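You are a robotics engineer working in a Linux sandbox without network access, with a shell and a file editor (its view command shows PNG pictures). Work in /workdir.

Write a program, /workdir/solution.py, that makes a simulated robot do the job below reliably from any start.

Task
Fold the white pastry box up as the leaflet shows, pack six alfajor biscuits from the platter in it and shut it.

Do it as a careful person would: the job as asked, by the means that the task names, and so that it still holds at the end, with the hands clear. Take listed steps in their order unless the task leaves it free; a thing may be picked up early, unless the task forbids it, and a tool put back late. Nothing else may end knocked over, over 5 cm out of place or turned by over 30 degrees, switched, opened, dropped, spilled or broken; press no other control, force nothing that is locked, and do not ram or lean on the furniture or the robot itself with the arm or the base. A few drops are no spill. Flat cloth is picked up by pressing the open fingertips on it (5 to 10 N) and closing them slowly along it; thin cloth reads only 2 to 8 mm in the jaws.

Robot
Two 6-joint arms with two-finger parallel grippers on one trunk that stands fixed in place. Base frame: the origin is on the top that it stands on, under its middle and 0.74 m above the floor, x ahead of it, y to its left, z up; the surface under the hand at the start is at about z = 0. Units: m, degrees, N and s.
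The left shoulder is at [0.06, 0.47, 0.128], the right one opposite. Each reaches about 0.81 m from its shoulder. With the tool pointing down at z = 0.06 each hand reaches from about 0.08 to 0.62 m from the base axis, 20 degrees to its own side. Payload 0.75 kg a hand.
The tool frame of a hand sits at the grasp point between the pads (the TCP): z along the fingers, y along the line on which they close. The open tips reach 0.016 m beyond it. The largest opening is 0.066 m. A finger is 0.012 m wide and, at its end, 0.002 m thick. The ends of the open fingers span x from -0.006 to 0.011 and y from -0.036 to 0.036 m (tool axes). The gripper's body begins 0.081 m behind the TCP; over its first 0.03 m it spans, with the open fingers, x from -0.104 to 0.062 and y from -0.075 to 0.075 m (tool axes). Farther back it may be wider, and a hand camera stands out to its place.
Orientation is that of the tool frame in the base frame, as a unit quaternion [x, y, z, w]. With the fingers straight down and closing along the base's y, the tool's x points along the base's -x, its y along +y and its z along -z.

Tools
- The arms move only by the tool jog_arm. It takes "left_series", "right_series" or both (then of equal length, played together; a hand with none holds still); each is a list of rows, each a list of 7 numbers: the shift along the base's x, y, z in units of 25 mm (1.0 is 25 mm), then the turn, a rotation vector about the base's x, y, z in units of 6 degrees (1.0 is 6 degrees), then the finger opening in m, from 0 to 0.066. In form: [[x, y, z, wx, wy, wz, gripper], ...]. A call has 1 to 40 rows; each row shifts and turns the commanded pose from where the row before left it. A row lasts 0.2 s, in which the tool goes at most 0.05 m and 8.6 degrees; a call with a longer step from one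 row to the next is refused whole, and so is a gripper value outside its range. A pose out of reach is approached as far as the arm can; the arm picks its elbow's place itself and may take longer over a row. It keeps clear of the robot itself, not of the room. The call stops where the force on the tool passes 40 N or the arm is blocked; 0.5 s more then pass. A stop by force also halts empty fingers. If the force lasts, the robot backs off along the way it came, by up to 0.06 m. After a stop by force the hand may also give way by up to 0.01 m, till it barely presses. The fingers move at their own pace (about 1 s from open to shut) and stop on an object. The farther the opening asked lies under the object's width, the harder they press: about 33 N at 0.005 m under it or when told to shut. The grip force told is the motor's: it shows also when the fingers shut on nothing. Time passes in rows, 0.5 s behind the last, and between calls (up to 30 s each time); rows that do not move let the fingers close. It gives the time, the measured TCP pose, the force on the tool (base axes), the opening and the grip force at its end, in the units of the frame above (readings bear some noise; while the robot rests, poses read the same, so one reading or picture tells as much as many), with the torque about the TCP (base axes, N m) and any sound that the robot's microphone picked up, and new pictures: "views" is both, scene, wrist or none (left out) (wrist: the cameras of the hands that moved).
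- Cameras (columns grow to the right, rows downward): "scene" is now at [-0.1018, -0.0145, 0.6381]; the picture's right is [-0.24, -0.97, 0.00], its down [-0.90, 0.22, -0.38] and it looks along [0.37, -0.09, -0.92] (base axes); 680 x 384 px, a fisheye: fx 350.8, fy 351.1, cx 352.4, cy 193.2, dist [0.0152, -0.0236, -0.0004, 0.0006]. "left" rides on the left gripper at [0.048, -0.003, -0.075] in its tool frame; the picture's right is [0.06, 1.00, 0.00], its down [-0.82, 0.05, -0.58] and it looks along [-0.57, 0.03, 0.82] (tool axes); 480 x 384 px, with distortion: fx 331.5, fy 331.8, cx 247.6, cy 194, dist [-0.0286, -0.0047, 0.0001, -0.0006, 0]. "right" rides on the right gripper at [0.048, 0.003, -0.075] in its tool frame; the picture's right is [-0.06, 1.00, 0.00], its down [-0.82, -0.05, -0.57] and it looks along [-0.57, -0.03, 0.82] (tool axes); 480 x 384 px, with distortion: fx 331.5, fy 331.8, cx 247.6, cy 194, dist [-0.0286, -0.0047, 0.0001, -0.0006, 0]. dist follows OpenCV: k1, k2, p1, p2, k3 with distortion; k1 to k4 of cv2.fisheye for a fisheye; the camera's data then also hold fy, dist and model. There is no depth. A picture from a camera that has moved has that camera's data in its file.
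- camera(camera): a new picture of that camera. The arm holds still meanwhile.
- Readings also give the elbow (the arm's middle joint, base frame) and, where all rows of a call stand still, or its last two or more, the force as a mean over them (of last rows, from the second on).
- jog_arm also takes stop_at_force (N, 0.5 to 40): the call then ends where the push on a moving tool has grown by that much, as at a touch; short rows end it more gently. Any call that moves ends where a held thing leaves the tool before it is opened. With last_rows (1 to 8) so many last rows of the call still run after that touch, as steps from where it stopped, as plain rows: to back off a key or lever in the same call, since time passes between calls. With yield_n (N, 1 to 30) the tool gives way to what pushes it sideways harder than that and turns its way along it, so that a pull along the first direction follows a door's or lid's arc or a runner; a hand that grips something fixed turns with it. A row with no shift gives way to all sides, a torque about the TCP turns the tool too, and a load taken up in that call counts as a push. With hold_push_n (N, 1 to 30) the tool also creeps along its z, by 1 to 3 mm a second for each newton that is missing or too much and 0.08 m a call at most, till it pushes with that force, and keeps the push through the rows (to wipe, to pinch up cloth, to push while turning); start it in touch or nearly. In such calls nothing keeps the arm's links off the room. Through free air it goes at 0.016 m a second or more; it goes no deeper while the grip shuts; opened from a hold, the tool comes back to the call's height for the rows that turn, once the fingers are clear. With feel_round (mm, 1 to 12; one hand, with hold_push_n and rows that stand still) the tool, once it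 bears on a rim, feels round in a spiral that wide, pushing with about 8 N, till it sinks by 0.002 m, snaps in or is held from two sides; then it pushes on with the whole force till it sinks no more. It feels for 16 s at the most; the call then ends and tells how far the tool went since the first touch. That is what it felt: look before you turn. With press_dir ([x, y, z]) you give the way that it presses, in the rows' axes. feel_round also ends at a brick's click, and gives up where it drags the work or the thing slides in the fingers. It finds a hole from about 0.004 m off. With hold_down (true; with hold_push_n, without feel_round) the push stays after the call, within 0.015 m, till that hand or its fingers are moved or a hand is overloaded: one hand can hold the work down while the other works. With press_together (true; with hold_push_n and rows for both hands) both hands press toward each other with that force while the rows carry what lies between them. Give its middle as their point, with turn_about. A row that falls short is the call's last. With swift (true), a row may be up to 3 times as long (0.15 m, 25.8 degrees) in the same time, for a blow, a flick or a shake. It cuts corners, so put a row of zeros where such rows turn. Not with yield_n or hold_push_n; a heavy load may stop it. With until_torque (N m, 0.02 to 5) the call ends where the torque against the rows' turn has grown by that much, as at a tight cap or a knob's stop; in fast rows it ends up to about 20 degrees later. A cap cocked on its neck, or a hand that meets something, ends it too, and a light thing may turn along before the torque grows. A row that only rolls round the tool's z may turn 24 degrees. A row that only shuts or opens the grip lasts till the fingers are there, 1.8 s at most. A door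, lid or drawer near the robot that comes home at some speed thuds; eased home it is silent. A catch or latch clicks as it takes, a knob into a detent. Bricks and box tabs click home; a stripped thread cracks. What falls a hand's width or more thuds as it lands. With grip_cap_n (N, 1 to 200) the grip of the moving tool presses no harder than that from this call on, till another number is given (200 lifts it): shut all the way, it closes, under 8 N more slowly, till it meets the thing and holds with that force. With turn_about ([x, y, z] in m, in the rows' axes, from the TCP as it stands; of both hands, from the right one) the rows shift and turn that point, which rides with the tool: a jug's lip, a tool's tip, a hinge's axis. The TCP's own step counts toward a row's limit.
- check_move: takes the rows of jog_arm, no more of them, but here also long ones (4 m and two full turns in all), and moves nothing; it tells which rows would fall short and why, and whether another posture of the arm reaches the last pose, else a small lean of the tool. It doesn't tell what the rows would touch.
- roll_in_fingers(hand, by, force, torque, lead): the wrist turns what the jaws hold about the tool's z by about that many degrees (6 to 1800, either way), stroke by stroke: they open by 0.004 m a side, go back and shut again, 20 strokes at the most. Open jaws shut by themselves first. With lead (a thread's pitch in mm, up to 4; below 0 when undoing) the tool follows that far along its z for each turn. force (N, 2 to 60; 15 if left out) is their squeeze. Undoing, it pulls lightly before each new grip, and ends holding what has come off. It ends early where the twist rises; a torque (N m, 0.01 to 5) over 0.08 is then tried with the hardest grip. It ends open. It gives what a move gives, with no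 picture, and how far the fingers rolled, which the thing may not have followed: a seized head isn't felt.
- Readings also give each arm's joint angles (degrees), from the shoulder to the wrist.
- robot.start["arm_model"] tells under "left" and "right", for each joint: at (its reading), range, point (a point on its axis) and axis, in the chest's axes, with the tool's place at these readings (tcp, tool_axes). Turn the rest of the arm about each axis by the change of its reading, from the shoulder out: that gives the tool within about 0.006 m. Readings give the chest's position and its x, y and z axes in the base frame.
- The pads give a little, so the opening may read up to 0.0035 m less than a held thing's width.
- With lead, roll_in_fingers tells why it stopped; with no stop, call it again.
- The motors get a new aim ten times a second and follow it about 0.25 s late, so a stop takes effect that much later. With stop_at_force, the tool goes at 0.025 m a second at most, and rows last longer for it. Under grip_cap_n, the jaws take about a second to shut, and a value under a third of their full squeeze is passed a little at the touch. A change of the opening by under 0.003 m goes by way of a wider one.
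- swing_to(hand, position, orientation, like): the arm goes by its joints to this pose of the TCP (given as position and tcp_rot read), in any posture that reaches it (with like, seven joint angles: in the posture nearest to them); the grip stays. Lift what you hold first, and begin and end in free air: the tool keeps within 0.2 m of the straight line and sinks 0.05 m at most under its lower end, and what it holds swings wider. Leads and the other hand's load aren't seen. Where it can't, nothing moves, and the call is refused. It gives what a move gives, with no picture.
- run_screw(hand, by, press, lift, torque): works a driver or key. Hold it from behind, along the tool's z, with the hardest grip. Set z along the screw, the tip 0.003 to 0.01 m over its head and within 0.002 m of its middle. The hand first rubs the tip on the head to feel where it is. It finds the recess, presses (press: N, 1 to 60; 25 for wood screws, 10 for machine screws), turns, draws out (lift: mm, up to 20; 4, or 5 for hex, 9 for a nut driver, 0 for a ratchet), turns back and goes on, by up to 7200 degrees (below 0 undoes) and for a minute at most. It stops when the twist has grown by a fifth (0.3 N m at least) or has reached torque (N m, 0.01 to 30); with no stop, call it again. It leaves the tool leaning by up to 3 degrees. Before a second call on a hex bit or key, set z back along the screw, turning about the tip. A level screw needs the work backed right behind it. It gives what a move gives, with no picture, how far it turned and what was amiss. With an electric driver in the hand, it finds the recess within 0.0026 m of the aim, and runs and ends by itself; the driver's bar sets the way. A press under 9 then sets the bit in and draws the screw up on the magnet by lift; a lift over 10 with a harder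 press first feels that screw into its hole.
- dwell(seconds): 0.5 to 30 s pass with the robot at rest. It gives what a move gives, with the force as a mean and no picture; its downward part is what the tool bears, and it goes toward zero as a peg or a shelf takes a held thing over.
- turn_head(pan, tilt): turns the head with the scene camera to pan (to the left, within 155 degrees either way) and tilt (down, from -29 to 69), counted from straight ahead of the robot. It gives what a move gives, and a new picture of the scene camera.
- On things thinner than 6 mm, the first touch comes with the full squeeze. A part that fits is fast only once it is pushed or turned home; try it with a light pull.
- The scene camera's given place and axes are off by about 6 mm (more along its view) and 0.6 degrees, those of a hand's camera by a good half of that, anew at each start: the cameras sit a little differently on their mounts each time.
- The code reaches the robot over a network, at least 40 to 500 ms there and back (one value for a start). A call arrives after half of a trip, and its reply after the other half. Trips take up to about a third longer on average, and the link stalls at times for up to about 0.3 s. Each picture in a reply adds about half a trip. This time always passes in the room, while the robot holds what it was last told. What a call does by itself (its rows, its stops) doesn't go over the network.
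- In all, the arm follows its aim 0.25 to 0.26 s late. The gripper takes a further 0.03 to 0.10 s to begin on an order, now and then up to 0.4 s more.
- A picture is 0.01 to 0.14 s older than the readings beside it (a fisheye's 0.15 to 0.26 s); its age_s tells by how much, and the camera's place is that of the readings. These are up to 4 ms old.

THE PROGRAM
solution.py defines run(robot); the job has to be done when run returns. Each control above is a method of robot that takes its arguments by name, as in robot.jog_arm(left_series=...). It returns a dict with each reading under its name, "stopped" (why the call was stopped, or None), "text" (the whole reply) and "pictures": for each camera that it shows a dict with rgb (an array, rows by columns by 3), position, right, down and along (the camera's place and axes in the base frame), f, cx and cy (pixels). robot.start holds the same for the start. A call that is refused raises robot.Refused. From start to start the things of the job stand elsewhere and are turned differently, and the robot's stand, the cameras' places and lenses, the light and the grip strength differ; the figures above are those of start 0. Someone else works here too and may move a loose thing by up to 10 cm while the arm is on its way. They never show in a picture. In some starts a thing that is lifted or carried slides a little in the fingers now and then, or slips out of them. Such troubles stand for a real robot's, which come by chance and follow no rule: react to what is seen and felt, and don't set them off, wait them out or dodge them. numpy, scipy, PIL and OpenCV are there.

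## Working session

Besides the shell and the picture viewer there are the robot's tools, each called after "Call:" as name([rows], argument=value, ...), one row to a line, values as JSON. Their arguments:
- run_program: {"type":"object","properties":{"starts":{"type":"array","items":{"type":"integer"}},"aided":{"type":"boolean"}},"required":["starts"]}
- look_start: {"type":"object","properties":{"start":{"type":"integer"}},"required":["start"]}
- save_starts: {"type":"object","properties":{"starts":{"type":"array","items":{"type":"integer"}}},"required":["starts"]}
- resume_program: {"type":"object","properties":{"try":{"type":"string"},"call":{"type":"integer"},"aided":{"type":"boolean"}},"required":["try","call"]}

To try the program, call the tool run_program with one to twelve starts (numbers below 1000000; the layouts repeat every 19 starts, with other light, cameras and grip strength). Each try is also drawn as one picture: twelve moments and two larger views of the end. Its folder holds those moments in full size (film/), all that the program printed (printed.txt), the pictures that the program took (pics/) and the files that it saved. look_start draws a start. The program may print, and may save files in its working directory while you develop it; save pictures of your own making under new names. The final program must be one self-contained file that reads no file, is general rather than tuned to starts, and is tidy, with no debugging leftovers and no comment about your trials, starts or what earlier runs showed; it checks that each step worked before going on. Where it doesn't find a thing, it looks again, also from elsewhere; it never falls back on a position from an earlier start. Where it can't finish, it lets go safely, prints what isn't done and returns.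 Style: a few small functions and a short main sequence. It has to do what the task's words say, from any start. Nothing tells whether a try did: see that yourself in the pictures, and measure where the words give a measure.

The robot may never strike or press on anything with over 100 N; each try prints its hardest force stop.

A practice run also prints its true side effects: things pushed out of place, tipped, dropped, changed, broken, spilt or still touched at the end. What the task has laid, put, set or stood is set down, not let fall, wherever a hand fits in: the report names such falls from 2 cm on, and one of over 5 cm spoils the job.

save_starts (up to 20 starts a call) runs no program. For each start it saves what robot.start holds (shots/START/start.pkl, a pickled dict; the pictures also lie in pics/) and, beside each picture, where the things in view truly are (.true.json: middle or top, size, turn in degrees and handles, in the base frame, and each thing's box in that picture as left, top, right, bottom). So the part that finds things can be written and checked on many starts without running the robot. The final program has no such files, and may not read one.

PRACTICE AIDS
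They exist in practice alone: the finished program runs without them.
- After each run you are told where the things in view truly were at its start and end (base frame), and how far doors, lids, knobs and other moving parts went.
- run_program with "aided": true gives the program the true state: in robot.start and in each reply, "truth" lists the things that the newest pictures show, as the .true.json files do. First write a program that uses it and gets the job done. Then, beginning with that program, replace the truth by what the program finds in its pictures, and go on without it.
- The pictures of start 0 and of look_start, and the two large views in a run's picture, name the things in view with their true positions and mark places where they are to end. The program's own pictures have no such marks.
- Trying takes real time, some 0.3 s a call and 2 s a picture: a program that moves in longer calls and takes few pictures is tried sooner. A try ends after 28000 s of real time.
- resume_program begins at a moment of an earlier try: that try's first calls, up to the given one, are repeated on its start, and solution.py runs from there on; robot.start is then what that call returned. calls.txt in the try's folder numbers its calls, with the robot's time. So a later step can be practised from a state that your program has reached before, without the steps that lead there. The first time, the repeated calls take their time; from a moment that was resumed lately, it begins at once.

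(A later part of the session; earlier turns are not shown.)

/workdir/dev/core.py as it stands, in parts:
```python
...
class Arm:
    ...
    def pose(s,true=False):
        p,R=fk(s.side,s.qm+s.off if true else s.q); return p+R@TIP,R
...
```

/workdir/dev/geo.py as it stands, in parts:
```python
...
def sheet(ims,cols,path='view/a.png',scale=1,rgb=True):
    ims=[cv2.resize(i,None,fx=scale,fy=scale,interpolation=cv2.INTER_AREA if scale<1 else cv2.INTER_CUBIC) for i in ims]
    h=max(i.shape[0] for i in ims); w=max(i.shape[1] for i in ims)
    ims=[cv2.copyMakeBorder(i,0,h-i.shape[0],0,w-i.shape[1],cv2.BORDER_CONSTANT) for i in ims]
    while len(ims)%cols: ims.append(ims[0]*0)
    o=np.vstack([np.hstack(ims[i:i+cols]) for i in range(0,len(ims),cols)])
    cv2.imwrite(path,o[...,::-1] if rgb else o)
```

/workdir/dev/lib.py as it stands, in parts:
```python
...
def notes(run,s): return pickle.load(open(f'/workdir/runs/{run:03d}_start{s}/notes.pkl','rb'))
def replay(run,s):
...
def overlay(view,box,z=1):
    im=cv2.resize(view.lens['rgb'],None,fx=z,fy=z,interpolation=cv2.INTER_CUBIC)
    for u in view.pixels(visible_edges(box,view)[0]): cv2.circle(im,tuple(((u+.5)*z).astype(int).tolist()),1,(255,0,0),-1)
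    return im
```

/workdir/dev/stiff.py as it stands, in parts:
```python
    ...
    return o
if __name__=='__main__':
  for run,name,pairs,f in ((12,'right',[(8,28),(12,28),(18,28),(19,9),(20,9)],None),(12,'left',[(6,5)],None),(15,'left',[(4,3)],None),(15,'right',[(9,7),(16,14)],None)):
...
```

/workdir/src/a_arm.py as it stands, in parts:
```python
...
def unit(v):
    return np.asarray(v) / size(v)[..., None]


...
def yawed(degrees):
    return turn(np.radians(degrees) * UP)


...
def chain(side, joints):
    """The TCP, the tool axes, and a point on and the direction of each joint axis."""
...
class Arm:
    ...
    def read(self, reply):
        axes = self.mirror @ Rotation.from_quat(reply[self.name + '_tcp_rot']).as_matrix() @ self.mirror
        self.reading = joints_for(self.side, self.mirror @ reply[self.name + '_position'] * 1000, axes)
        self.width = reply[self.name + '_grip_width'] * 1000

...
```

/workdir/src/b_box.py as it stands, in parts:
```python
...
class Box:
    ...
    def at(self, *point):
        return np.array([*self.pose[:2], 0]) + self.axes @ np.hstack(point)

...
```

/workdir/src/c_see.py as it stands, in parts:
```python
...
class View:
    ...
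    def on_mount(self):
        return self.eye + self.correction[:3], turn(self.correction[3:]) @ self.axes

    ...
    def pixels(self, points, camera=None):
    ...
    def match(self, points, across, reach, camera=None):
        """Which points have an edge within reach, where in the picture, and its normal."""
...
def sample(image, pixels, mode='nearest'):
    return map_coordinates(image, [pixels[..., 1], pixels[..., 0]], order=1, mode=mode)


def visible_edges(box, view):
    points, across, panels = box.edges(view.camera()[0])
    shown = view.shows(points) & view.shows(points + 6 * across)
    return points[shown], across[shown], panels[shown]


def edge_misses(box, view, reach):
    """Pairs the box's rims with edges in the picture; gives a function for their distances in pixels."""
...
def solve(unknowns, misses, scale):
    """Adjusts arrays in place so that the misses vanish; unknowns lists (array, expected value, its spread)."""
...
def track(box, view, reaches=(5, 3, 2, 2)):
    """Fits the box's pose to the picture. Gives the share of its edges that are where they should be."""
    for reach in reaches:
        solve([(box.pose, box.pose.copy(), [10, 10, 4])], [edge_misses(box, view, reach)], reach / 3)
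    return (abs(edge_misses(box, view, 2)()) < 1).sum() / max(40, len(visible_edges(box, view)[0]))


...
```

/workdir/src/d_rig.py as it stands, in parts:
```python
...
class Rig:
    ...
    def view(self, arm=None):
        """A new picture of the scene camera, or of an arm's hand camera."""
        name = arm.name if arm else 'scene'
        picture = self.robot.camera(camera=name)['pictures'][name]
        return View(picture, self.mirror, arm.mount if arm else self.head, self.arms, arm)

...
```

```bash
cd /workdir; cat dev/wrap.py dev/fake2.py dev/lib.py dev/x1.py dev/mk2.sh dev/geo.py; cat /tmp/t3.py; ls runs | tail -5; ls runs/$(ls runs | tail -1)
```

```text
# ======== development harness ========
import os, sys, pickle, traceback
from scipy.spatial import cKDTree
np.set_printoptions(suppress=True,linewidth=250,precision=1)
FAKE='FAKE' in os.environ; _TXT=[]; _NOTES=[]
def say(*a): _TXT.append(' '.join(str(x) for x in a))
def note(*a): _NOTES.append((len(_W.log)-1,*a))
def _bx(x,y,z,st=12):
    g=[np.linspace(a,b,max(2,int(abs(b-a)/st)+2)) for a,b in (x,y,z)]; P=np.stack(np.meshgrid(*g,indexing='ij'),-1).reshape(-1,3)
    return P[(np.isin(P[:,0],x))|(np.isin(P[:,1],y))|(np.isin(P[:,2],z))]
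_BODY=np.vstack([_bx((-28,35),(-75,75),(-81,-111)),_bx((-30,30),(-36,36),(-111,-225)),_bx((-104,-28),(-22,22),(-81,-135)),_bx((38,62),(-10,10),(-66,-88))])
def _fing(g):
    o=[]
    for z in np.linspace(16,-80,25):
        f=lambda *v:np.interp(-z,[-16,40,80],v)
        o+=[(x,s*(g/2+y),z) for s in(-1,1) for x in (f(-1.5,-12,-23),f(10,21,33)) for y in (f(0,4.5,9),f(2,18,30))]
    return np.array(o)
def _cloud(a,q,g):
    p,R,P,A=chain(a.side,q); t=np.linspace(0,1,16)[:,None]; d=unit(P[3]-P[2]); u=unit(np.cross(d,[0,0,1])); v=np.cross(d,u)
    arm=np.vstack([P[2]+(P[3]-P[2])*t+30*w for w in (u,-u,v,-v)])
    return np.vstack([_BODY@R.T+p,arm]),_fing(g)@R.T+p
_LIM=np.radians([[-175,175],[-104,70],[-88,88],[-175,175],[-105,126],[-175,175]])
def _check(G,paths,free):
    n=max(map(len,paths.values())); worst={}; fr=G.box.frames()
    def mark(k,v,lim,i):
        if v<lim and v<worst.get(k,(1e9,))[0]: worst[k]=(v,i)
    last={a:a.joints for a in G.arms}
    for i in range(n):
        C=[]
        for a in G.arms:
            if a in paths: p,R,g=paths[a][min(i,len(paths[a])-1)][:3]; q=joints_for(a.side,p-R@FINGERTIP,R)
            else: q,g=a.joints,a.opening
            b,f=_cloud(a,q,g); C.append(np.vstack([b,f])); k='F' if a.side>0 else 'K'
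            if a not in paths: continue
            mark(k+' jump',-np.degrees(abs(q-last[a]).max()),-20,i); last[a]=q
            mark(k+' reach',606-size(chain(a.side,q)[2][3]-[60,470*a.side,128]),20,i); mark(k+' q5',np.degrees(q[4]),15,i)
            m=np.degrees(np.minimum(q-_LIM[:,0],_LIM[:,1]-q)); mark(k+f' lim{m.argmin()+1}',m.min(),4,i)
            mark(k+' table',b[:,2].min(),20,i)
            mark(k+' pole',(np.hypot(b[:,0]+.16*b[:,2],b[:,1])-28).min(),15,i)
            if G.mirror[1,1]<0: c=C[-1]; mark(k+' leaflet',.8*(397+.29*(235+c[:,1])+.71*c[:,2]-c[:,0]+(c[:,1]<-290)*999).min(),12,i)
            for nm,(R,t) in fr.items():
                o=PANELS[nm][1]; lo,hi=[*o.min(0),0],[*o.max(0),3]
                l=(b-t)@R; mark(f'{k} {nm}',size(l-np.clip(l,lo,hi)).min(),10,i)
                if free and i>2 and R[2,2]<.99: l=(f-t)@R; mark(f'{k} finger {nm}',size(l-np.clip(l,lo,hi)).min(),4,i)
        mark('hands',cKDTree(C[0]).query(C[1])[0].min(),20,i)
    if worst: say('   !!',', '.join(f'{k} {v:.0f}@{i}/{n}' for k,(v,i) in worst.items()))
_ab=lambda n:''.join(w[0] for w in n.split()).upper()
def _truth(G,r,state={}):
    "true box pose and angles in the planning frame"
    T={x['name'][17:]:x for x in r.get('truth',[]) if x['name'].startswith('white pastry box')}; f=G.mirror[1,1]; old=dict(state)
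    for n,x in T.items():
        n=n.replace('lid ','').replace('left','far' if f>0 else 'near').replace('right','near' if f>0 else 'far')
        if 'now' in x: state[n]=x['now']
    A=[];B=[]
    if '' in T: A.append(0); B.append(complex(*T['']['centre'][:2])); state['tilt']=T['']['tilt']
    for n,h in (('front wall',-66.5j),('back wall',66.8j),('left side',-89),('right side',89),('lid',116.8j),('lid flap',239.3j),('wall top',-116.5j)):
        if n in T and T[n]['pivot'][2]<.003: A.append(h); B.append(complex(*T[n]['pivot'][:2]))
    if len(A)>1:
        A=np.array(A); B=np.array(B)*1000; a=np.angle(((B-B.mean())*(A-A.mean()).conj()).sum()); c=B.mean()-A.mean()*np.exp(1j*a)
        state['pose']=np.array([c.real,c.imag*f,(np.degrees(a) if f>0 else 180-np.degrees(a))%360])
    news=' '.join(f'{_ab(n)}={v:.0f}' for n,v in state.items() if n!='pose' and round(v)!=round(old.get(n,0)))
    if 'pose' in state and abs(state['pose']-old.get('pose',0)).max()>1.2: news+=f" B{state['pose']}"
    elif 'pose' in old: state['pose']=old['pose'] if len(A)<2 else state['pose']
    return state,news
def _caller():
    return '>'.join(f.name for f in traceback.extract_stack()[:-2] if f.name not in('run','_play','go','together','<module>','_find','main') and not f.name.startswith('<'))[-40:]
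_play0=Rig.play
def _play(G,paths,free=False,**k):
    if FAKE: _check(G,paths,free)
    bad=''
    try: _play0(G,paths,free,**k)
    except Trouble as e: bad=str(e); raise
    finally:
        r=G.reply; s=f"{len(_W.log)-1} t{r['time']:.0f} {_caller()}"
        for a in paths:
            p=a.planned()[0]; s+=f" {'F' if a.side>0 else 'K'}{p.round().astype(int)} e{a.measured()[0]-p} f{(G.mirror@r[a.name+'_wrist_force']).round().astype(int)} g{a.width:.1f}"
        say(s,bad,r.get('heard',''),'|',_truth(G,r)[1])
Rig.play=_play
_view0=Rig.view
def _view(G,arm=None):
    v=_view0(G,arm); st,news=_truth(G,_W.log[-1][2])
    note('view',arm.side if arm else 0,dict(flip=G.mirror[1,1],pose=G.box.pose.copy(),angle=dict(G.box.angle),head=G.head.copy(),zero=[a.zero.copy() for a in G.arms],mount=[a.mount.copy() for a in G.arms],truth=dict(st)))
    if news: say('   seen |',news)
    return v
Rig.view=_view
_find0=Rig.find_box
def _find(G,*a,**k):
    old=G.box.pose.copy(); v=_find0(G,*a,**k); st=_truth(G,_W.log[-1][2])[0]; d=G.box.pose-st.get('pose',G.box.pose); d[2]=wrap(d[2])
    say(f'{len(_W.log)-1}    box',G.box.pose,'moved',G.box.pose-old,'err',d); return v
Rig.find_box=_find
class _Log:
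    def __init__(s,robot):
        s._r=robot; s.start=robot.start; s.Refused=robot.Refused; s.log=[('start',{},robot.start)]
    def __getattr__(s,name):
        f=getattr(s._r,name)
        def g(**k):
            r=f(**k); s.log.append((name,k,r)); return r
        return g
_run=run
def run(robot):
    w=globals()['_W']=_Log(robot)
    try: _run(w)
    except Exception: say(traceback.format_exc()[-400:])
    finally:
        def slim(r):
            r=dict(r); r.pop('text',None)
            if 'pictures' in r: r['pictures']={c:{**p,'rgb':cv2.imencode('.png',np.ascontiguousarray(p['rgb']))[1]} for c,p in r['pictures'].items()}
            return r
        if not FAKE: pickle.dump([(n,k,slim(r)) for n,k,r in w.log],open('log.pkl','wb')); pickle.dump(_NOTES,open('notes.pkl','wb'))
        open('log.txt','w').write('\n'.join(_TXT)+'\n')
"offline stand-in: follows commands, pictures replaced by belief; checks clearances"
import sys,os,pickle,importlib.util,numpy as np
os.environ['FAKE']='1'
spec=importlib.util.spec_from_file_location('sol','/workdir/solution.py'); S=importlib.util.module_from_spec(spec); spec.loader.exec_module(S)
class Fake:
    Refused=KeyError
    def __init__(s,start):
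        s.start=start; s.r={k:v for k,v in start.items() if k!='pictures'}
        s.cmd={n:(np.array(start[n+'_position'])*1000,S.Rotation.from_quat(start[n+'_tcp_rot']).as_matrix()) for n in ('left','right')}
    def jog_arm(s,**k):
        r=s.r=dict(s.r); r['stopped']=None; r['heard']=''
        for n,sd in (('left',1),('right',-1)):
            p,R=s.cmd[n]; assert len(k[n+'_series'])<=40
            for w in k[n+'_series']: p=p+25*np.array(w[:3]); R=S.turn(np.radians(w[3:6])*6)@R
            s.cmd[n]=p,R; q=S.joints_for(sd,p,R); p,R=S.chain(sd,q+S.sag_and_friction(*S.chain(sd,q))[0])[:2]; N=len(k[n+'_series'])
            p=p+S.UP*max(0,2-(p+R@S.FINGERTIP)[2])
            r[n+'_position']=p/1000; r[n+'_tcp_rot']=S.Rotation.from_matrix(R).as_quat(); r[n+'_grip_width']=w[6]
        r['time']+=.2*N+.7; return r
    def camera(s,camera): return {**s.r,'pictures':s.start['pictures']}
    def __getattr__(s,n): return lambda **k:s.r
S.Arm.learn=lambda s:None
tr,fb=S.track,S.find_biscuits; calls=[0]
def track(box,view,*a):
    calls[0]+=1
    return tr(box,view,*a) if calls[0]<3 else 1
S.track=track
if os.path.exists('/workdir/dev/fakehook.py'): exec(open('/workdir/dev/fakehook.py').read())
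os.chdir('/tmp')
for st in sys.argv[1:]:
    calls[0]=0; S._TXT.clear()
    f=Fake(pickle.load(open(f'/workdir/shots/{st}/start.pkl','rb'))); S.run(f); L=S._TXT; print('== start',st,'time',round(f.r['time']),'calls',len(S._W.log))
    for i,l in enumerate(L):
        if '!!' in l: print(l,'  <<',L[i+1].split('[')[0][:60] if i+1<len(L) else '')
import sys,time,pickle,glob; sys.path.insert(0,'/workdir/dev')
import geo
for f in sorted(glob.glob('/workdir/src/[a-y]*.py')): exec(compile(open(f).read(),f,'exec'))
np.set_printoptions(suppress=True,linewidth=200,precision=2)
I=np.eye(3)
def notes(run,s): return pickle.load(open(f'/workdir/runs/{run:03d}_start{s}/notes.pkl','rb'))
def replay(run,s):
    "yields (call index, rig, view, note) for each picture taken"
    L=geo.load(run,s); N=notes(run,s); V={n[0]:n for n in N if n[1]=='view'}; rig=Rig(None,L[0][2],int(list(V.values())[-1][3]['flip']))
    for i,(n,k,r) in enumerate(L):
        if 'left_position' in r:
            for a in rig.arms: a.read(r)
        if i in V:
            arm={0:None,1:rig.front,-1:rig.back}[V[i][2]]
            yield i,rig,View(r['pictures'][k['camera']],rig.mirror,arm.mount if arm else rig.head,rig.arms,arm),V[i][3]
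def overlay(view,box,z=1):
    im=cv2.resize(view.lens['rgb'],None,fx=z,fy=z,interpolation=cv2.INTER_CUBIC)
    for u in view.pixels(visible_edges(box,view)[0]): cv2.circle(im,tuple(((u+.5)*z).astype(int).tolist()),1,(255,0,0),-1)
    return im
def survey(rig):
    box=rig.box
    for arm in rig.arms:
        w=arm.side; y=lambda f,b: f if w>0 else b
        for target,dist,toward,lean,closing,camera in (
            ((0,y(-40,60)),330,(0,w),5,(1,0),(0,w)),
            ((95,y(-90,100)),190,(1,0),20,(1,0),(0,w)),
            ((-95,y(-90,100)),190,(-1,0),20,(1,0),(0,w)),
            ((-95,y(90,-90)),260,(0,w),30,(1,0),(0,w)),
            ((95,y(90,-90)),210,(-1,w),20,(1,0),(0,w)),
            ((90,y(-120,125)),190,(0,w),10,(0,1),(1,0)),
            ((90,y(-100,110)),230,(0,w),42,(0,1),(1,0)),
            ((-90,y(-100,110)),230,(0,w),42,(0,1),(-1,0)),
            ((-80,y(-125,230)),190,(0,w),10,(0,1),(-1,0)),
            ((-100,y(-100,110)),180,(1,w),20,(0,1),(-1,0))):
            axes=rig.tool(toward,lean,closing,camera)
            rig.over(arm,box.at(*target,0)+axes@(FINGERTIP-[48,0,-75]-dist*np.array([-.574,0,.818])),axes,66,height=60)
            rig.view(arm)
        for x,yy,lean,closing,cam in ((0,y(-30,40),25,(1,0),(0,w)),(-100,y(-90,90),12,(0,1),(-1,0)),(60,y(-10,90),12,(0,1),(1,0))):
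            rig.over(arm,box.at(x,yy,16),rig.tool((0,w),lean,closing,cam),0,height=40)
            level=3
            for force in (8,8,8):
                rig.go(arm,Aim(box.at(x,yy,level),force=-force*UP,rows=3)); level=arm.measured()[0][2]
            note('touch',arm.side,arm.reading.tolist())
        rig.park(arm)
    rig.view()
def run(robot):
    rig=begin(robot)
    bring_box(rig,FOLDING_PLACE)
    survey(rig)
cd /workdir; cat src/*.py "$@" dev/wrap.py > solution.py; python3 -m py_compile solution.py
import numpy as np, cv2, pickle, json
def project(cam,P):
    P=np.asarray(P,float); d=P-np.asarray(cam['position'])
    x,y,z=d@np.asarray(cam['right']),d@np.asarray(cam['down']),d@np.asarray(cam['along'])
    k=cam['dist']
    if cam['model']=='fisheye':
        r=np.hypot(x,y)+1e-12; t=np.arctan2(r,z); s=t*(1+k[0]*t**2+k[1]*t**4+k[2]*t**6+k[3]*t**8)/r
        a,b=x*s,y*s
    else:
        x=x/z;y=y/z; r2=x*x+y*y; s=1+k[0]*r2+k[1]*r2**2+k[4]*r2**3
        a=x*s+2*k[2]*x*y+k[3]*(r2+2*x*x); b=y*s+k[2]*(r2+2*y*y)+2*k[3]*x*y
    return np.stack([cam['f']*a+cam['cx'],cam['fy']*b+cam['cy']],-1)
def truth(s):
    T={}
    for c in ('scene','left','right'):
        for x in json.load(open(f'shots/{s}/pics/000_{c}.true.json'))['things']: T[x['name']]=x
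    return T
def load(run,start=None):
    import glob
    d=glob.glob(f'/workdir/runs/{run:03d}_start{"*" if start is None else start}')[0]
    L=pickle.load(open(d+'/log.pkl','rb'))
    for n,k,r in L:
        for c,p in r.get('pictures',{}).items(): p['rgb']=cv2.imdecode(p['rgb'],1)
    return L
def sheet(ims,cols,path='view/a.png',scale=1,rgb=True):
    ims=[cv2.resize(i,None,fx=scale,fy=scale,interpolation=cv2.INTER_AREA if scale<1 else cv2.INTER_CUBIC) for i in ims]
    h=max(i.shape[0] for i in ims); w=max(i.shape[1] for i in ims)
    ims=[cv2.copyMakeBorder(i,0,h-i.shape[0],0,w-i.shape[1],cv2.BORDER_CONSTANT) for i in ims]
    while len(ims)%cols: ims.append(ims[0]*0)
    o=np.vstack([np.hstack(ims[i:i+cols]) for i in range(0,len(ims),cols)])
    cv2.imwrite(path,o[...,::-1] if rgb else o)
exec(open('/workdir/dev/lib.py').read())
V=[]
for f in sorted(glob.glob('shots/*/start.pkl')):
    d=pickle.load(open(f,'rb')); arms=[Arm(k,I,d) for k in(1,-1)]
    for a in arms: V.append(View(d['pictures'][a.name],I,a.mount,arms,a))
P=np.array([8.5,35.5,-1.5,13.2,18.6,17.8])
def outline():
    pts=[];acr=[]
    for s in(-1,1):
        a=np.array([P[0],s*35.5,P[5]]); b=np.array([P[2],s*33,P[5]]); c=np.array([P[0],s*(P[1]-2.5),P[5]])
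        for p,d,o,ts in ((c,b-c,[0,-s,1],(.2,.35,.5,.65,.8)),(a,np.array([np.tan(np.radians(P[3])),s*.306,-1]),[1,0,1],(2,4,6,9,12,15)),(b,np.array([-np.tan(np.radians(P[4])),s*.087,-1]),[0,-s,0],(2,5,8,12,16,20))):
            for t in ts: pts.append(p+t*d); acr.append(np.cross(d,p-[48,0,-74.5])); acr[-1]=-unit(acr[-1])*np.sign(acr[-1]@o)
    return np.array(pts),np.array(acr)
def miss(v,reach):
    p,a=outline(); f,px,n=v.match(p,a,reach,v.on_mount())
    return lambda:((v.pixels(outline()[0][f],v.on_mount())-px)*n).sum(1)
def init(v):
    p,a=outline(); S=np.mgrid[-9:10:1.5,-6:7:1.5,-6:7:3].reshape(3,-1).T
    e,A=v.on_mount(); l=np.log(v.blue); f=lambda q:sample(l,v.pixels(q[None]-S[:,None],(e,A)))
    v.correction[:3]=S[np.clip(f(p+1.2*a)*-1+f(p-1.2*a),-.5,.5).sum(1).argmax()]
for v in V:
    init(v)
    for reach in (10,6,4,3,3): solve([(v.correction,np.zeros(6),[2.5,2.5,2.5,.006,.006,.006])],[miss(v,reach)],reach/3)
V=[v for v in V if (abs(miss(v,2)())<1).sum()>=30]; print(len(V))
for reach in (3,3,3,3):
    M=[miss(v,reach) for v in V]
    solve([(P,P.copy(),[1,.001,1,3,3,1])]+[(v.correction,np.zeros(6),[2.5,2.5,2.5,.006,.006,.006]) for v in V],M,.4)
    print(P)
C=np.array([v.correction for v in V])*[1,1,1,57,57,57]; print(C.mean(0),C.std(0)); print(np.array([np.median(abs(m())) for m in M]))
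print(np.mean([m() for m in M if len(m())==34],0))
042_start18
042_start4
042_start5
042_start7
042_start9
calls.txt
film
film.png
log.pkl
log.txt
notes.pkl
pics
printed.txt
solution.py
```

```bash
cd /workdir; cat > /tmp/c1.py <<'EOF'
exec(open('/workdir/dev/lib.py').read())
def finger_rims():
    rows=[]
    for s in (-1,1):
        for start,way,out,steps in (((8.53,33*s,16.9),(-1,0,0),(0,-s,1),(2,3.4,4.8,6.2,7.6)),((8.53,35.5*s,16.9),(.2345,.306*s,-1),(1,0,1),(2,4,6,9,12,15)),((-1.05,33*s,16.9),(-.3365,.087*s,-1),(0,-s,0),(2,5,8,12,16,20))):
            normal=unit(np.cross(way,np.subtract(start,[48,0,-75])))
            rows+=[[*np.add(start,np.multiply(t,way)),*-normal*np.sign(normal@out)] for t in steps]
    return np.hsplit(np.array(rows),2)
FP,FA=finger_rims()
def contrast(view,points,across,camera=None):
    inner,outer=(sample(view.blue,view.pixels(points+s*across,camera)) for s in(-1,1))
    return np.clip(np.log(inner/outer),-.5,.5).sum(-1)
def finger_init(v):
    S=np.mgrid[-9:10:1.5,-6:7:1.5,-6:7:3].reshape(3,-1).T
    v.correction[:3]+=S[contrast(v,FP-S[:,None],1.2*FA,v.on_mount()).argmax()]
def finger_misses(v,reach):
    f,px,n=v.match(FP,FA,reach,v.on_mount())
    return lambda:((v.pixels(FP[f],v.on_mount())-px)*n).sum(1)
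def scan(box,view,reach=40,swing=6):
    points,across,_=visible_edges(box,view); mid=points.mean(0)
    S=np.mgrid[-reach:reach+1:3,-reach:reach+1:3,0:1].reshape(3,-1).T; best=(-1e9,)
    for yaw in np.arange(-swing,swing+1,2):
        Q=yawed(yaw); sc=contrast(view,(points[::2]-mid)@Q.T+mid+S[:,None],2.5*across[::2]@Q.T)
        if sc.max()>best[0]: best=sc.max(),[*(Q@(box.at(0,0,0)-mid)+mid+S[sc.argmax()])[:2],box.pose[2]+yaw]
    box.pose[:]=best[1]
def data(run,s):
    R=list(replay(run,s)); first=[i for i,r in enumerate(R) if r[2].carrier][0]
    return R[0][1],R[first-1:]
if __name__=='__main__':
  for s in (4,7,14):
    rig,R=data(42,s); box=rig.box; box.pose[:]=R[0][3]['truth']['pose']; track(box,R[0][2]); print(s,box.pose,R[0][3]['truth']['pose'])
    ims=[]
    for i,_,v,n in R[1:]:
        p=box.pose.copy(); t=time.time(); scan(box,v); sh=track(box,v,(8,5,3)); print(i,v.carrier and v.carrier.side,box.pose-p,round(sh,2),round(time.time()-t,2)); ims.append(overlay(v,box)); box.pose[:]=p
    if s==4: geo.sheet(ims,4,scale=.75)
EOF
python3 /tmp/c1.py
```

```text
4 [ 205.01 -140.98  177.15] [ 198.05 -142.73  177.54]
54 1 [  5.44 -15.27  -0.87] 0.26 0.08
56 1 [-7.51 -9.51 -0.5 ] 0.7 0.06
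58 1 [ -7.59 -17.66   0.8 ] 0.5 0.07
60 1 [ -4.28 -37.72   0.67] 0.51 0.07
62 1 [-15.44 -32.41  -1.34] 0.24 0.05
64 1 [-13.78 -17.3   -0.62] 0.6 0.05
66 1 [-1.83 -8.69  1.39] 0.64 0.06
68 1 [-6.26  2.43  0.7 ] 0.55 0.07
70 1 [-12.16  -7.04  -0.4 ] 0.65 0.05
72 1 [-9.25 -6.69  0.94] 0.8 0.05
87 -1 [-0.46  3.49 -0.07] 0.7 0.08
89 -1 [-4.48 -0.36 -0.61] 0.68 0.06
91 -1 [-7.11  5.15 -0.66] 0.76 0.06
93 -1 [-8.53  2.33 -1.06] 0.98 0.05
95 -1 [-12.27   8.25  -0.03] 0.98 0.05
97 -1 [-5.77 -0.68  0.33] 0.78 0.05
7 [ 203.58 -140.41  178.88] [ 199.04 -139.54  178.35]
54 1 [  2.7  -25.51   3.07] 0.41 0.08
56 1 [-3.48 -0.01  2.05] 0.72 0.06
58 1 [ -0.35 -11.54   3.86] 0.62 0.06
60 1 [ -3.29 -33.84   2.93] 0.56 0.06
62 1 [-12.88 -21.48   3.37] 0.66 0.05
64 1 [-3.98  2.62  3.33] 0.37 0.05
66 1 [-5.43 -3.53  0.73] 0.55 0.06
68 1 [10.12 -2.44  3.18] 0.5 0.07
70 1 [ 3.03 -6.07  2.51] 0.57 0.05
72 1 [ 1.79 -6.44  2.21] 0.44 0.05
87 -1 [-10.01  28.19   2.56] 0.44 0.08
89 -1 [-18.1   15.69   3.68] 0.83 0.06
91 -1 [-14.73   2.83   2.79] 0.87 0.06
93 -1 [-0.87  8.76  2.34] 0.37 0.06
95 -1 [-11.64  14.71   2.41] 0.85 0.05
97 -1 [-16.19   9.34   3.31] 0.93 0.05
101 -1 [-0.01 -2.34  1.4 ] 0.29 0.07
14 [ 203.94 -140.6   178.96] [ 204.02 -145.53  179.04]
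14 1 [ 12.89 -30.03   3.86] 0.3 0.09
16 1 [ 2.93 -3.88  2.24] 0.51 0.07
18 1 [ 9.95 -7.81  4.89] 0.43 0.07
20 1 [  5.53 -35.66   3.74] 0.42 0.07
22 1 [  0.16 -40.57   0.8 ] 0.31 0.06
24 1 [ 4.11 -1.99  4.51] 0.35 0.05
26 1 [ -4.39 -12.75   0.13] 0.43 0.06
28 1 [ 8.93 -0.79  3.85] 0.52 0.08
30 1 [ 5.52 -5.12  3.15] 0.64 0.05
32 1 [ 3.38 -5.22  1.9 ] 0.33 0.05
47 -1 [-20.33 -37.48   6.44] 0.29 0.08
49 -1 [-5.1  -9.72  7.49] 0.42 0.06
51 -1 [-21.14 -26.66  13.76] 0.58 0.06
53 -1 [ -5.94 -65.1   11.2 ] 0.48 0.06
55 -1 [ 5.8  32.56  9.93] 0.43 0.05
57 -1 [12.19 -7.2   5.42] 0.39 0.05
61 -1 [22.46 -4.47 -3.6 ] 0.21 0.06
```

```bash
cd /workdir; cat > /tmp/c2.py <<'EOF'
exec(open('/tmp/c1.py').read().split("if __name__")[0])
rig,R=data(42,14); box=rig.box; ims=[]
for i,_,v,n in R:
    box.pose[:]=n['truth']['pose']; print(i,box.pose); ims.append(overlay(v,box)[:,:480])
geo.sheet(ims,5,scale=.66)
EOF
python3 /tmp/c2.py; tail -32 runs/042_start14/log.txt | cut -c1-200
```

```text
12 [ 204.02 -145.53  179.04]
14 [ 203.98 -145.58  179.04]
16 [ 203.97 -145.54  179.03]
18 [ 203.98 -145.57  179.04]
20 [ 203.98 -145.54  179.04]
22 [ 204.   -145.48  179.05]
24 [ 203.94 -145.63  178.99]
26 [ 203.97 -145.55  179.03]
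28 [ 203.97 -145.55  179.03]
30 [ 204.02 -145.64  179.08]
32 [ 203.98 -145.57  179.04]
47 [ 204.82 -147.28  179.28]
49 [ 204.9  -147.26  179.25]
51 [ 204.83 -147.21  179.3 ]
53 [ 204.67 -147.24  179.37]
55 [ 204.75 -147.23  179.39]
57 [ 204.9  -147.26  179.25]
61 [ 204.83 -147.21  179.3 ]
34 t65 _run_module_as_main>_run_code>survey F[ 204 -111    3] e[ 0.  -1.6  7.4] f[ 2 -2 21] g0.0   |  B[ 204.9 -148.5  179.2]
35 t66 _run_module_as_main>_run_code>survey F[ 204 -111   10] e[-0.  -0.1  0.1] f[ 1 -1  0] g0.0   |  B[ 204.8 -147.2  179.4]
36 t67 _run_module_as_main>_run_code>survey F[ 204 -111   10] e[-0.2  0.7  0.4] f[ 0 -1 -2] g0.0   | 
37 t72 run_module_as_main>_run_code>survey>over F[305 -52  16] e[ 0.8 -0.5 -0.5] f[ 1 -2  4] g0.0   | 
38 t73 _run_module_as_main>_run_code>survey F[305 -52   3] e[-0.8  1.   3.9] f[ 2 -4 20] g0.0   | 
39 t74 _run_module_as_main>_run_code>survey F[305 -52   7] e[-0.6  1.   0.3] f[-1  2  1] g0.0   | 
40 t76 _run_module_as_main>_run_code>survey F[305 -52   7] e[-0.4  1.7  0. ] f[-3  6 -2] g0.0   | 
41 t83 run_module_as_main>_run_code>survey>over F[ 144 -130   16] e[-0.5  0.3 -0.6] f[ 1 -3  4] g0.0   | 
42 t84 _run_module_as_main>_run_code>survey F[ 144 -130    3] e[-0.6  0.7  5.3] f[ 2 -3 20] g0.0   | 
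43 t86 _run_module_as_main>_run_code>survey F[ 144 -130    8] e[-1.1  1.9  2. ] f[-1 13 -3] g0.0   | 
44 t87 _run_module_as_main>_run_code>survey F[ 144 -130   10] e[-1.1  1.6  1.8] f[-1  8 -2] g0.0   | 
45 t92 run_module_as_main>_run_code>survey>park F[280 280 150] e[2.2 0.  1.7] f[ 7 -6  1] g40.0   | 
46 t94 run_module_as_main>_run_code>survey>over K[ 200 -361  166] e[ 1.2 -0.6 -0.1] f[6 4 3] g66.0   | 
48 t97 run_module_as_main>_run_code>survey>over K[ 128 -304   61] e[-0.3 -0.1 -0.7] f[1 0 4] g66.0   | 
50 t100 run_module_as_main>_run_code>survey>over K[ 274 -307   61] e[-1.8  1.  -0.7] f[-2  1  4] g66.0   | 
52 t103 run_module_as_main>_run_code>survey>over K[ 298 -204   53] e[ 0.7 -0.5 -0.2] f[1 0 4] g66.0   | 
54 t108 run_module_as_main>_run_code>survey>over K[  89 -142   57] e[0.2 0.1 0.6] f[0 0 5] g66.0   | 
56 t114 run_module_as_main>_run_code>survey>over K[ 177 -276   63] e[ 0.1 -1.   0.9] f[ 3  6 -1] g66.0   | 
60 t132 run_module_as_main>_run_code>survey>over K[ 199 -316   72] e[-0.3  0.7 -0.3] f[ 8  1 -2] g66.0   | 
62 t133 run_module_as_main>_run_code>survey>over K[ 197 -314   72] e[0. 0. 0.] f[-1  1  4] g66.0 right hand out of reach, approached as far as the arm can  | 
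avel(arm, place, axes, opening, height), step=35, swing=8, free=True)
    ~~~~~~~^^^^^^^^^^^^^^^^^^^^^^^^^^^^^^^^^^^^^^^^^^^^^^^^^^^^^^^^^^^^^^^^^^^^^^^^^^^^^^^^^^^
  File "solution.py", line 548, in go
    self.play({arm: arm.path(*aims, step=step, swing=swing)}, **options)
    ~~~~~~~~~^^^^^^^^^^^^^^^^^^^^^^^^^^^^^^^^^^^^^^^^^^^^^^^^^^^^^^^^^^^
  File "solution.py", line 786, in _play
    try: _play0(G,paths,free,**k)
         ~~~~~~^^^^^^^^^^^^^^^^^^
  File "solution.py", line 543, in play
    raise Trouble(stop)
<run_path>.Trouble: right hand out of reach, approached as far as the arm can
```

View /workdir/view/a.png

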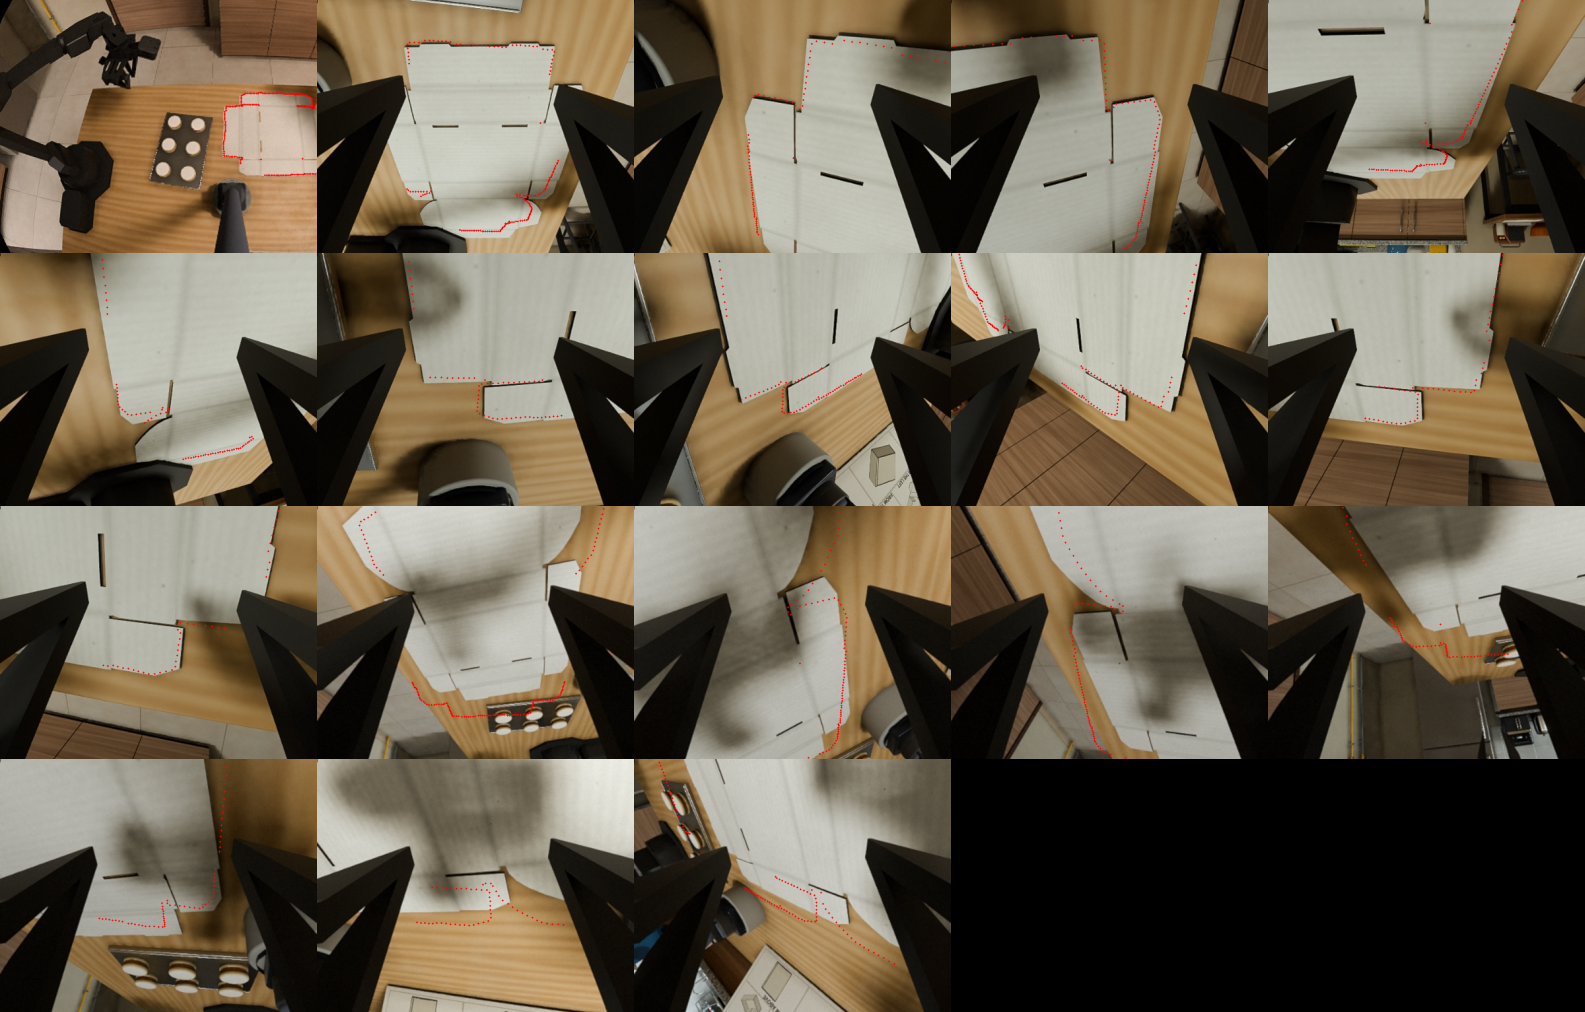

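```bash
cd /workdir; cat > /tmp/c3.py <<'EOF'
exec(open('/tmp/c1.py').read().split("if __name__")[0])
import copy
ZERO=np.radians([.6,.6,.8,2,2,3]); MOUNT=np.r_[3.3,2,3.3,np.radians([.35]*3)]; HEAD=np.r_[5,5,8,np.radians([.5]*3)]
def seek(array,spread,score,n=300):
    random=np.random.default_rng(0)
    for width in (1.3,.7,.4,.2,.1):
        trials=array+np.r_[[0*spread],random.normal(size=(n,len(array)))*spread*width]; scores=[]
        for array[:] in trials: scores.append(score(width))
        array[:]=trials[np.argmax(scores)]
def fit(rig,views,hands,reaches):
    box=rig.box
    unknowns=[(box.pose,box.pose.copy(),[10,10,4]),(rig.head,0,HEAD)]+[u for a in rig.arms for u in((a.zero,0,ZERO),(a.mount,0,MOUNT))]
    for reach in reaches:
        solve(unknowns,[edge_misses(box,v,reach) for v in views]+[finger_misses(v,min(reach,4)) for v in hands],reach/3)
def calibrate(rig,views):
    box=rig.box; done=[v for v in views if not v.carrier]; hands=[]
    for arm in rig.arms:
        own=[v for v in views if v.carrier is arm]
        mean=copy.copy(own[0]); mean.blue=np.mean([v.blue for v in own],0)
        seek(arm.mount[:3],MOUNT[:3],lambda w:contrast(mean,FP,FA*(.6+1.5*w),mean.on_mount())); hands.append(mean)
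        E=[(v,*visible_edges(box,v)[:2]) for v in own[:3]]
        seek(arm.zero,ZERO,lambda w:sum(contrast(v,p[::2],a[::2]*(2+8*w)) for v,p,a in E))
        print('  seek',np.degrees(arm.zero),arm.mount[:3])
        done+=own[:3]; fit(rig,done,hands,(12,8,5))
        done+=own[3:]; fit(rig,done,hands,(8,5,3))
    fit(rig,done,hands,(3,2,2))
    return hands
if __name__=='__main__':
  for s in (4,7,14):
    rig,R=data(42,s); box=rig.box; box.pose[:]=R[0][3]['truth']['pose']; track(box,R[0][2]); t=time.time()
    V=[r[2] for r in R if r[0]<99]
    hands=calibrate(rig,V); print(s,'t',round(time.time()-t,1),box.pose,R[0][3]['truth']['pose'],'head',rig.head*[1,1,1,57,57,57])
    for a in rig.arms: print('   ',np.degrees(a.zero),a.mount*[1,1,1,57,57,57])
    print('   share',np.array([(abs(edge_misses(box,v,2)())<1).sum()/len(visible_edges(box,v)[0]) for v in V]))
    print('   med',np.array([np.median(abs(edge_misses(box,v,5)())) for v in V]),[(abs(finger_misses(v,2)())<1).sum() for v in hands])
    for n in notes(42,s):
        if n[1]=='touch':
            a=rig.front if n[2]>0 else rig.back; p,A=chain(a.side,n[3]+a.zero)[:2]; p0,A0=chain(a.side,n[3])[:2]
            low=min((p+A@[x,0,16.9])[2] for x in(-1,8.5)); print('   touch',n[2],round(low,1),'uncal',round(min((p0+A0@[x,0,16.9])[2] for x in(-1,8.5)),1))
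    if s==14: geo.sheet([overlay(v,box)[:,:480] for v in V],5,scale=.66)
EOF
python3 /tmp/c3.py
```

```text
  seek [ 1.34  0.14 -0.12  0.19  2.12  0.37] [-1.03 -3.47  2.43]
  seek [ 0.64  0.64 -0.43  0.59  1.41 -0.76] [ 4.52 -2.84 -3.47]
4 t 4.5 [ 192.47 -142.07  178.03] [ 198.05 -142.73  177.54] head [-8.56 -4.26 -3.44 -0.07  0.28  0.7 ]
    [ 0.82  0.37 -0.41 -1.15  2.81 -0.36] [-2.37 -3.62 -0.57  0.35  0.24 -0.08]
    [ 0.31  0.28 -0.15  0.3   0.95 -1.15] [ 4.34 -3.09 -4.77 -0.23  0.03  0.02]
   share [0.94 0.96 1.   1.   0.9  0.8  0.97 0.96 0.83 0.96 0.87 0.98 0.86 0.77 0.96 0.98 0.68]
   med [0.25 0.25 0.25 0.25 0.25 0.5  0.25 0.25 0.25 0.25 0.75 0.25 0.5  0.25 0.25 0.25 0.5 ] [np.int64(4), np.int64(29)]
   touch 1 3.6 uncal 7.6
   touch 1 1.9 uncal 4.5
   touch 1 4.5 uncal 7.8
  seek [ 0.27  0.38 -0.45  0.98  0.76  2.68] [1.88 3.37 3.5 ]
  seek [-1.39 -0.24 -0.04 -0.27  0.95  1.78] [ 0.54 -1.11  5.34]
7 t 4.5 [ 196.53 -138.37  178.47] [ 199.04 -139.54  178.35] head [-6.31 -0.95  0.04  0.36 -0.02 -0.27]
    [-0.14  0.1  -0.08  0.72  1.01  2.7 ] [ 0.25  2.51  3.91 -0.27 -0.11  0.14]
    [ 0.05 -0.26  0.2  -0.47  0.93  3.25] [-1.33 -0.8   5.03 -0.13 -0.02  0.19]
   share [0.95 0.96 0.87 0.99 0.83 0.85 0.95 0.92 0.91 0.98 0.97 0.97 0.85 0.94 0.94 1.   0.89]
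   med [0.25 0.25 0.25 0.25 0.25 0.5  0.25 0.25 0.25 0.25 0.5  0.   0.25 0.25 0.25 0.25 0.5 ] [np.int64(7), np.int64(10)]
   touch 1 3.3 uncal 5.4
   touch 1 2.6 uncal 4.1
   touch 1 2.8 uncal 4.1
  seek [-0.49 -0.16  0.69  1.61  0.29  2.48] [-2.32  0.3   2.87]
  seek [-1.41 -0.   -0.46  5.46  0.97  5.89] [ 1.05  0.36 -1.38]
14 t 4.5 [ 204.45 -142.28  179.18] [ 204.02 -145.53  179.04] head [  4.04  -2.75 -12.13   0.02  -0.2    0.16]
    [ 0.13  0.69 -0.66  0.69  1.08  2.87] [-4.52  0.01  3.55 -0.05  0.21  0.14]
    [-1.63 -0.02 -0.29  5.01  0.59  5.37] [ 3.18  0.49 -3.74  0.1  -0.64 -0.12]
   share [0.98 0.95 0.64 0.91 0.87 0.3  0.84 0.91 0.82 0.81 0.78 0.93 0.87 0.85 0.92 1.   0.65 0.76]
   med [0.25 0.25 0.5  0.5  0.25 1.25 0.5  0.5  0.5  0.25 0.25 0.25 0.5  0.25 0.5  0.25 0.25 0.38] [np.int64(11), np.int64(34)]
   touch 1 3.4 uncal 8.1
   touch 1 2.2 uncal 6.4
   touch 1 7.0 uncal 11.2
```

```bash
cd /workdir; cat > /tmp/c4.py <<'EOF'
exec(open('/tmp/c3.py').read().split("if __name__=='__main__':\n  for s")[0])
def fit(rig,views,hands,reaches):
    box=rig.box
    unknowns=[(box.pose,box.pose.copy(),[10,10,4]),(rig.head,0,HEAD)]+[u for a in rig.arms for u in((a.zero,0,ZERO),(a.mount,0,MOUNT))]
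    for reach in reaches:
        M=[finger_misses(v,3) for v in hands]
        solve(unknowns,[edge_misses(box,v,reach) for v in views]+[lambda m=m:np.tile(m(),W) for m in M],reach/3)
def calibrate(rig,views):
    box=rig.box; done=[v for v in views if not v.carrier]; hands=[]
    for arm in rig.arms:
        own=[v for v in views if v.carrier is arm]
        mean=copy.copy(own[0]); mean.blue=np.mean([v.blue for v in own],0)
        finger_init(mean); hands.append(mean)
        for reach in (10,6,4,3): solve([(arm.mount,0,MOUNT)],[finger_misses(mean,reach)],reach/3)
        print('  fingers',arm.mount*[1,1,1,57,57,57],(abs(finger_misses(mean,2)())<1).sum())
        E=[(v,*visible_edges(box,v)[:2]) for v in own[:3]]
        seek(arm.zero,ZERO,lambda w:sum(contrast(v,p[::2],a[::2]*(2+8*w)) for v,p,a in E))
        done+=own[:3]; fit(rig,done,hands,(12,8,5))
        done+=own[3:]; fit(rig,done,hands,(8,5,3))
    fit(rig,done,hands,(3,2,2))
    return hands
W=30
def report(rig,V,hands,run,s,truth):
    box=rig.box
    print(s,box.pose,truth,'head',rig.head*[1,1,1,57,57,57])
    for a in rig.arms: print('   ',np.degrees(a.zero),a.mount*[1,1,1,57,57,57])
    print('   rms',np.array([np.mean(abs(edge_misses(box,v,3)())) for v in V]),[int((abs(finger_misses(v,2)())<1).sum()) for v in hands])
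    T=[]
    for n in notes(run,s):
        if n[1]=='touch':
            a=rig.front if n[2]>0 else rig.back; p,A=chain(a.side,n[3]+a.zero)[:2]
            T.append(min((p+A@[x,0,16.9])[2] for x in(-1,8.5)))
    print('   touch',np.array(T))
if __name__=='__main__':
  for s in (4,7,14):
    rig,R=data(42,s); box=rig.box; box.pose[:]=R[0][3]['truth']['pose']; track(box,R[0][2]); t=time.time()
    V=[r[2] for r in R if r[0]<(99 if s!=14 else 40)]
    if s==14: rig.arms=rig.arms[:1]
    hands=calibrate(rig,V); report(rig,V,hands,42,s,R[0][3]['truth']['pose'])
EOF
python3 /tmp/c4.py
```

```text
  fingers [-0.74 -3.01  0.27  0.37 -0.01 -0.29] 34
  fingers [ 4.46 -2.33 -4.52 -0.    0.05  0.29] 34
4 [ 192.92 -141.92  178.  ] [ 198.05 -142.73  177.54] head [-8.35 -4.03 -3.59 -0.06  0.25  0.67]
    [ 0.81  0.39 -0.48 -1.25  2.75  0.09] [-1.03 -3.37  0.13  0.28  0.18 -0.48]
    [ 0.25  0.35 -0.25  0.3   1.01 -1.48] [ 4.55 -2.61 -4.56 -0.19  0.01  0.32]
   rms [0.3  0.41 0.4  0.48 0.51 0.61 1.03 0.5  1.14 0.69 0.24 0.32 0.62 0.58 0.34 0.2  0.7 ] [34, 34]
   touch [3.9  2.11 4.67]
  fingers [ 1.36  2.76  4.43 -0.21  0.05 -0.  ] 34
  fingers [-0.13 -0.62  5.06 -0.03  0.05  0.12] 34
7 [ 196.46 -138.97  178.48] [ 199.04 -139.54  178.35] head [-6.3  -1.46  0.04  0.35 -0.01 -0.26]
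    [-0.18  0.09 -0.13  0.6   0.94  2.98] [ 1.63  2.48  4.67 -0.35 -0.17 -0.07]
    [ 0.06 -0.31  0.2  -0.46  0.96  3.29] [ 0.03 -0.69  5.27 -0.07 -0.09  0.12]
   rms [0.27 0.62 1.01 0.73 0.5  0.5  1.01 1.19 0.59 1.49 1.49 0.23 0.62 0.38 0.26 0.23 1.05] [34, 34]
   touch [3.8  3.07 3.18]
  fingers [-3.07  0.38  4.4  -0.06 -0.    0.04] 34
14 [ 199.81 -142.41  179.06] [ 204.02 -145.53  179.04] head [  1.12  -2.48 -11.09   0.05  -0.07   0.04]
    [-0.27  0.57 -0.48  0.65  1.09  2.84] [-2.8   0.68  4.56  0.09 -0.2   0.12]
   rms [0.28 0.67 0.7  0.73 0.5  1.42 1.31 0.65 0.88 0.66 0.71] [34]
   touch [3.48 2.38 7.19]
```

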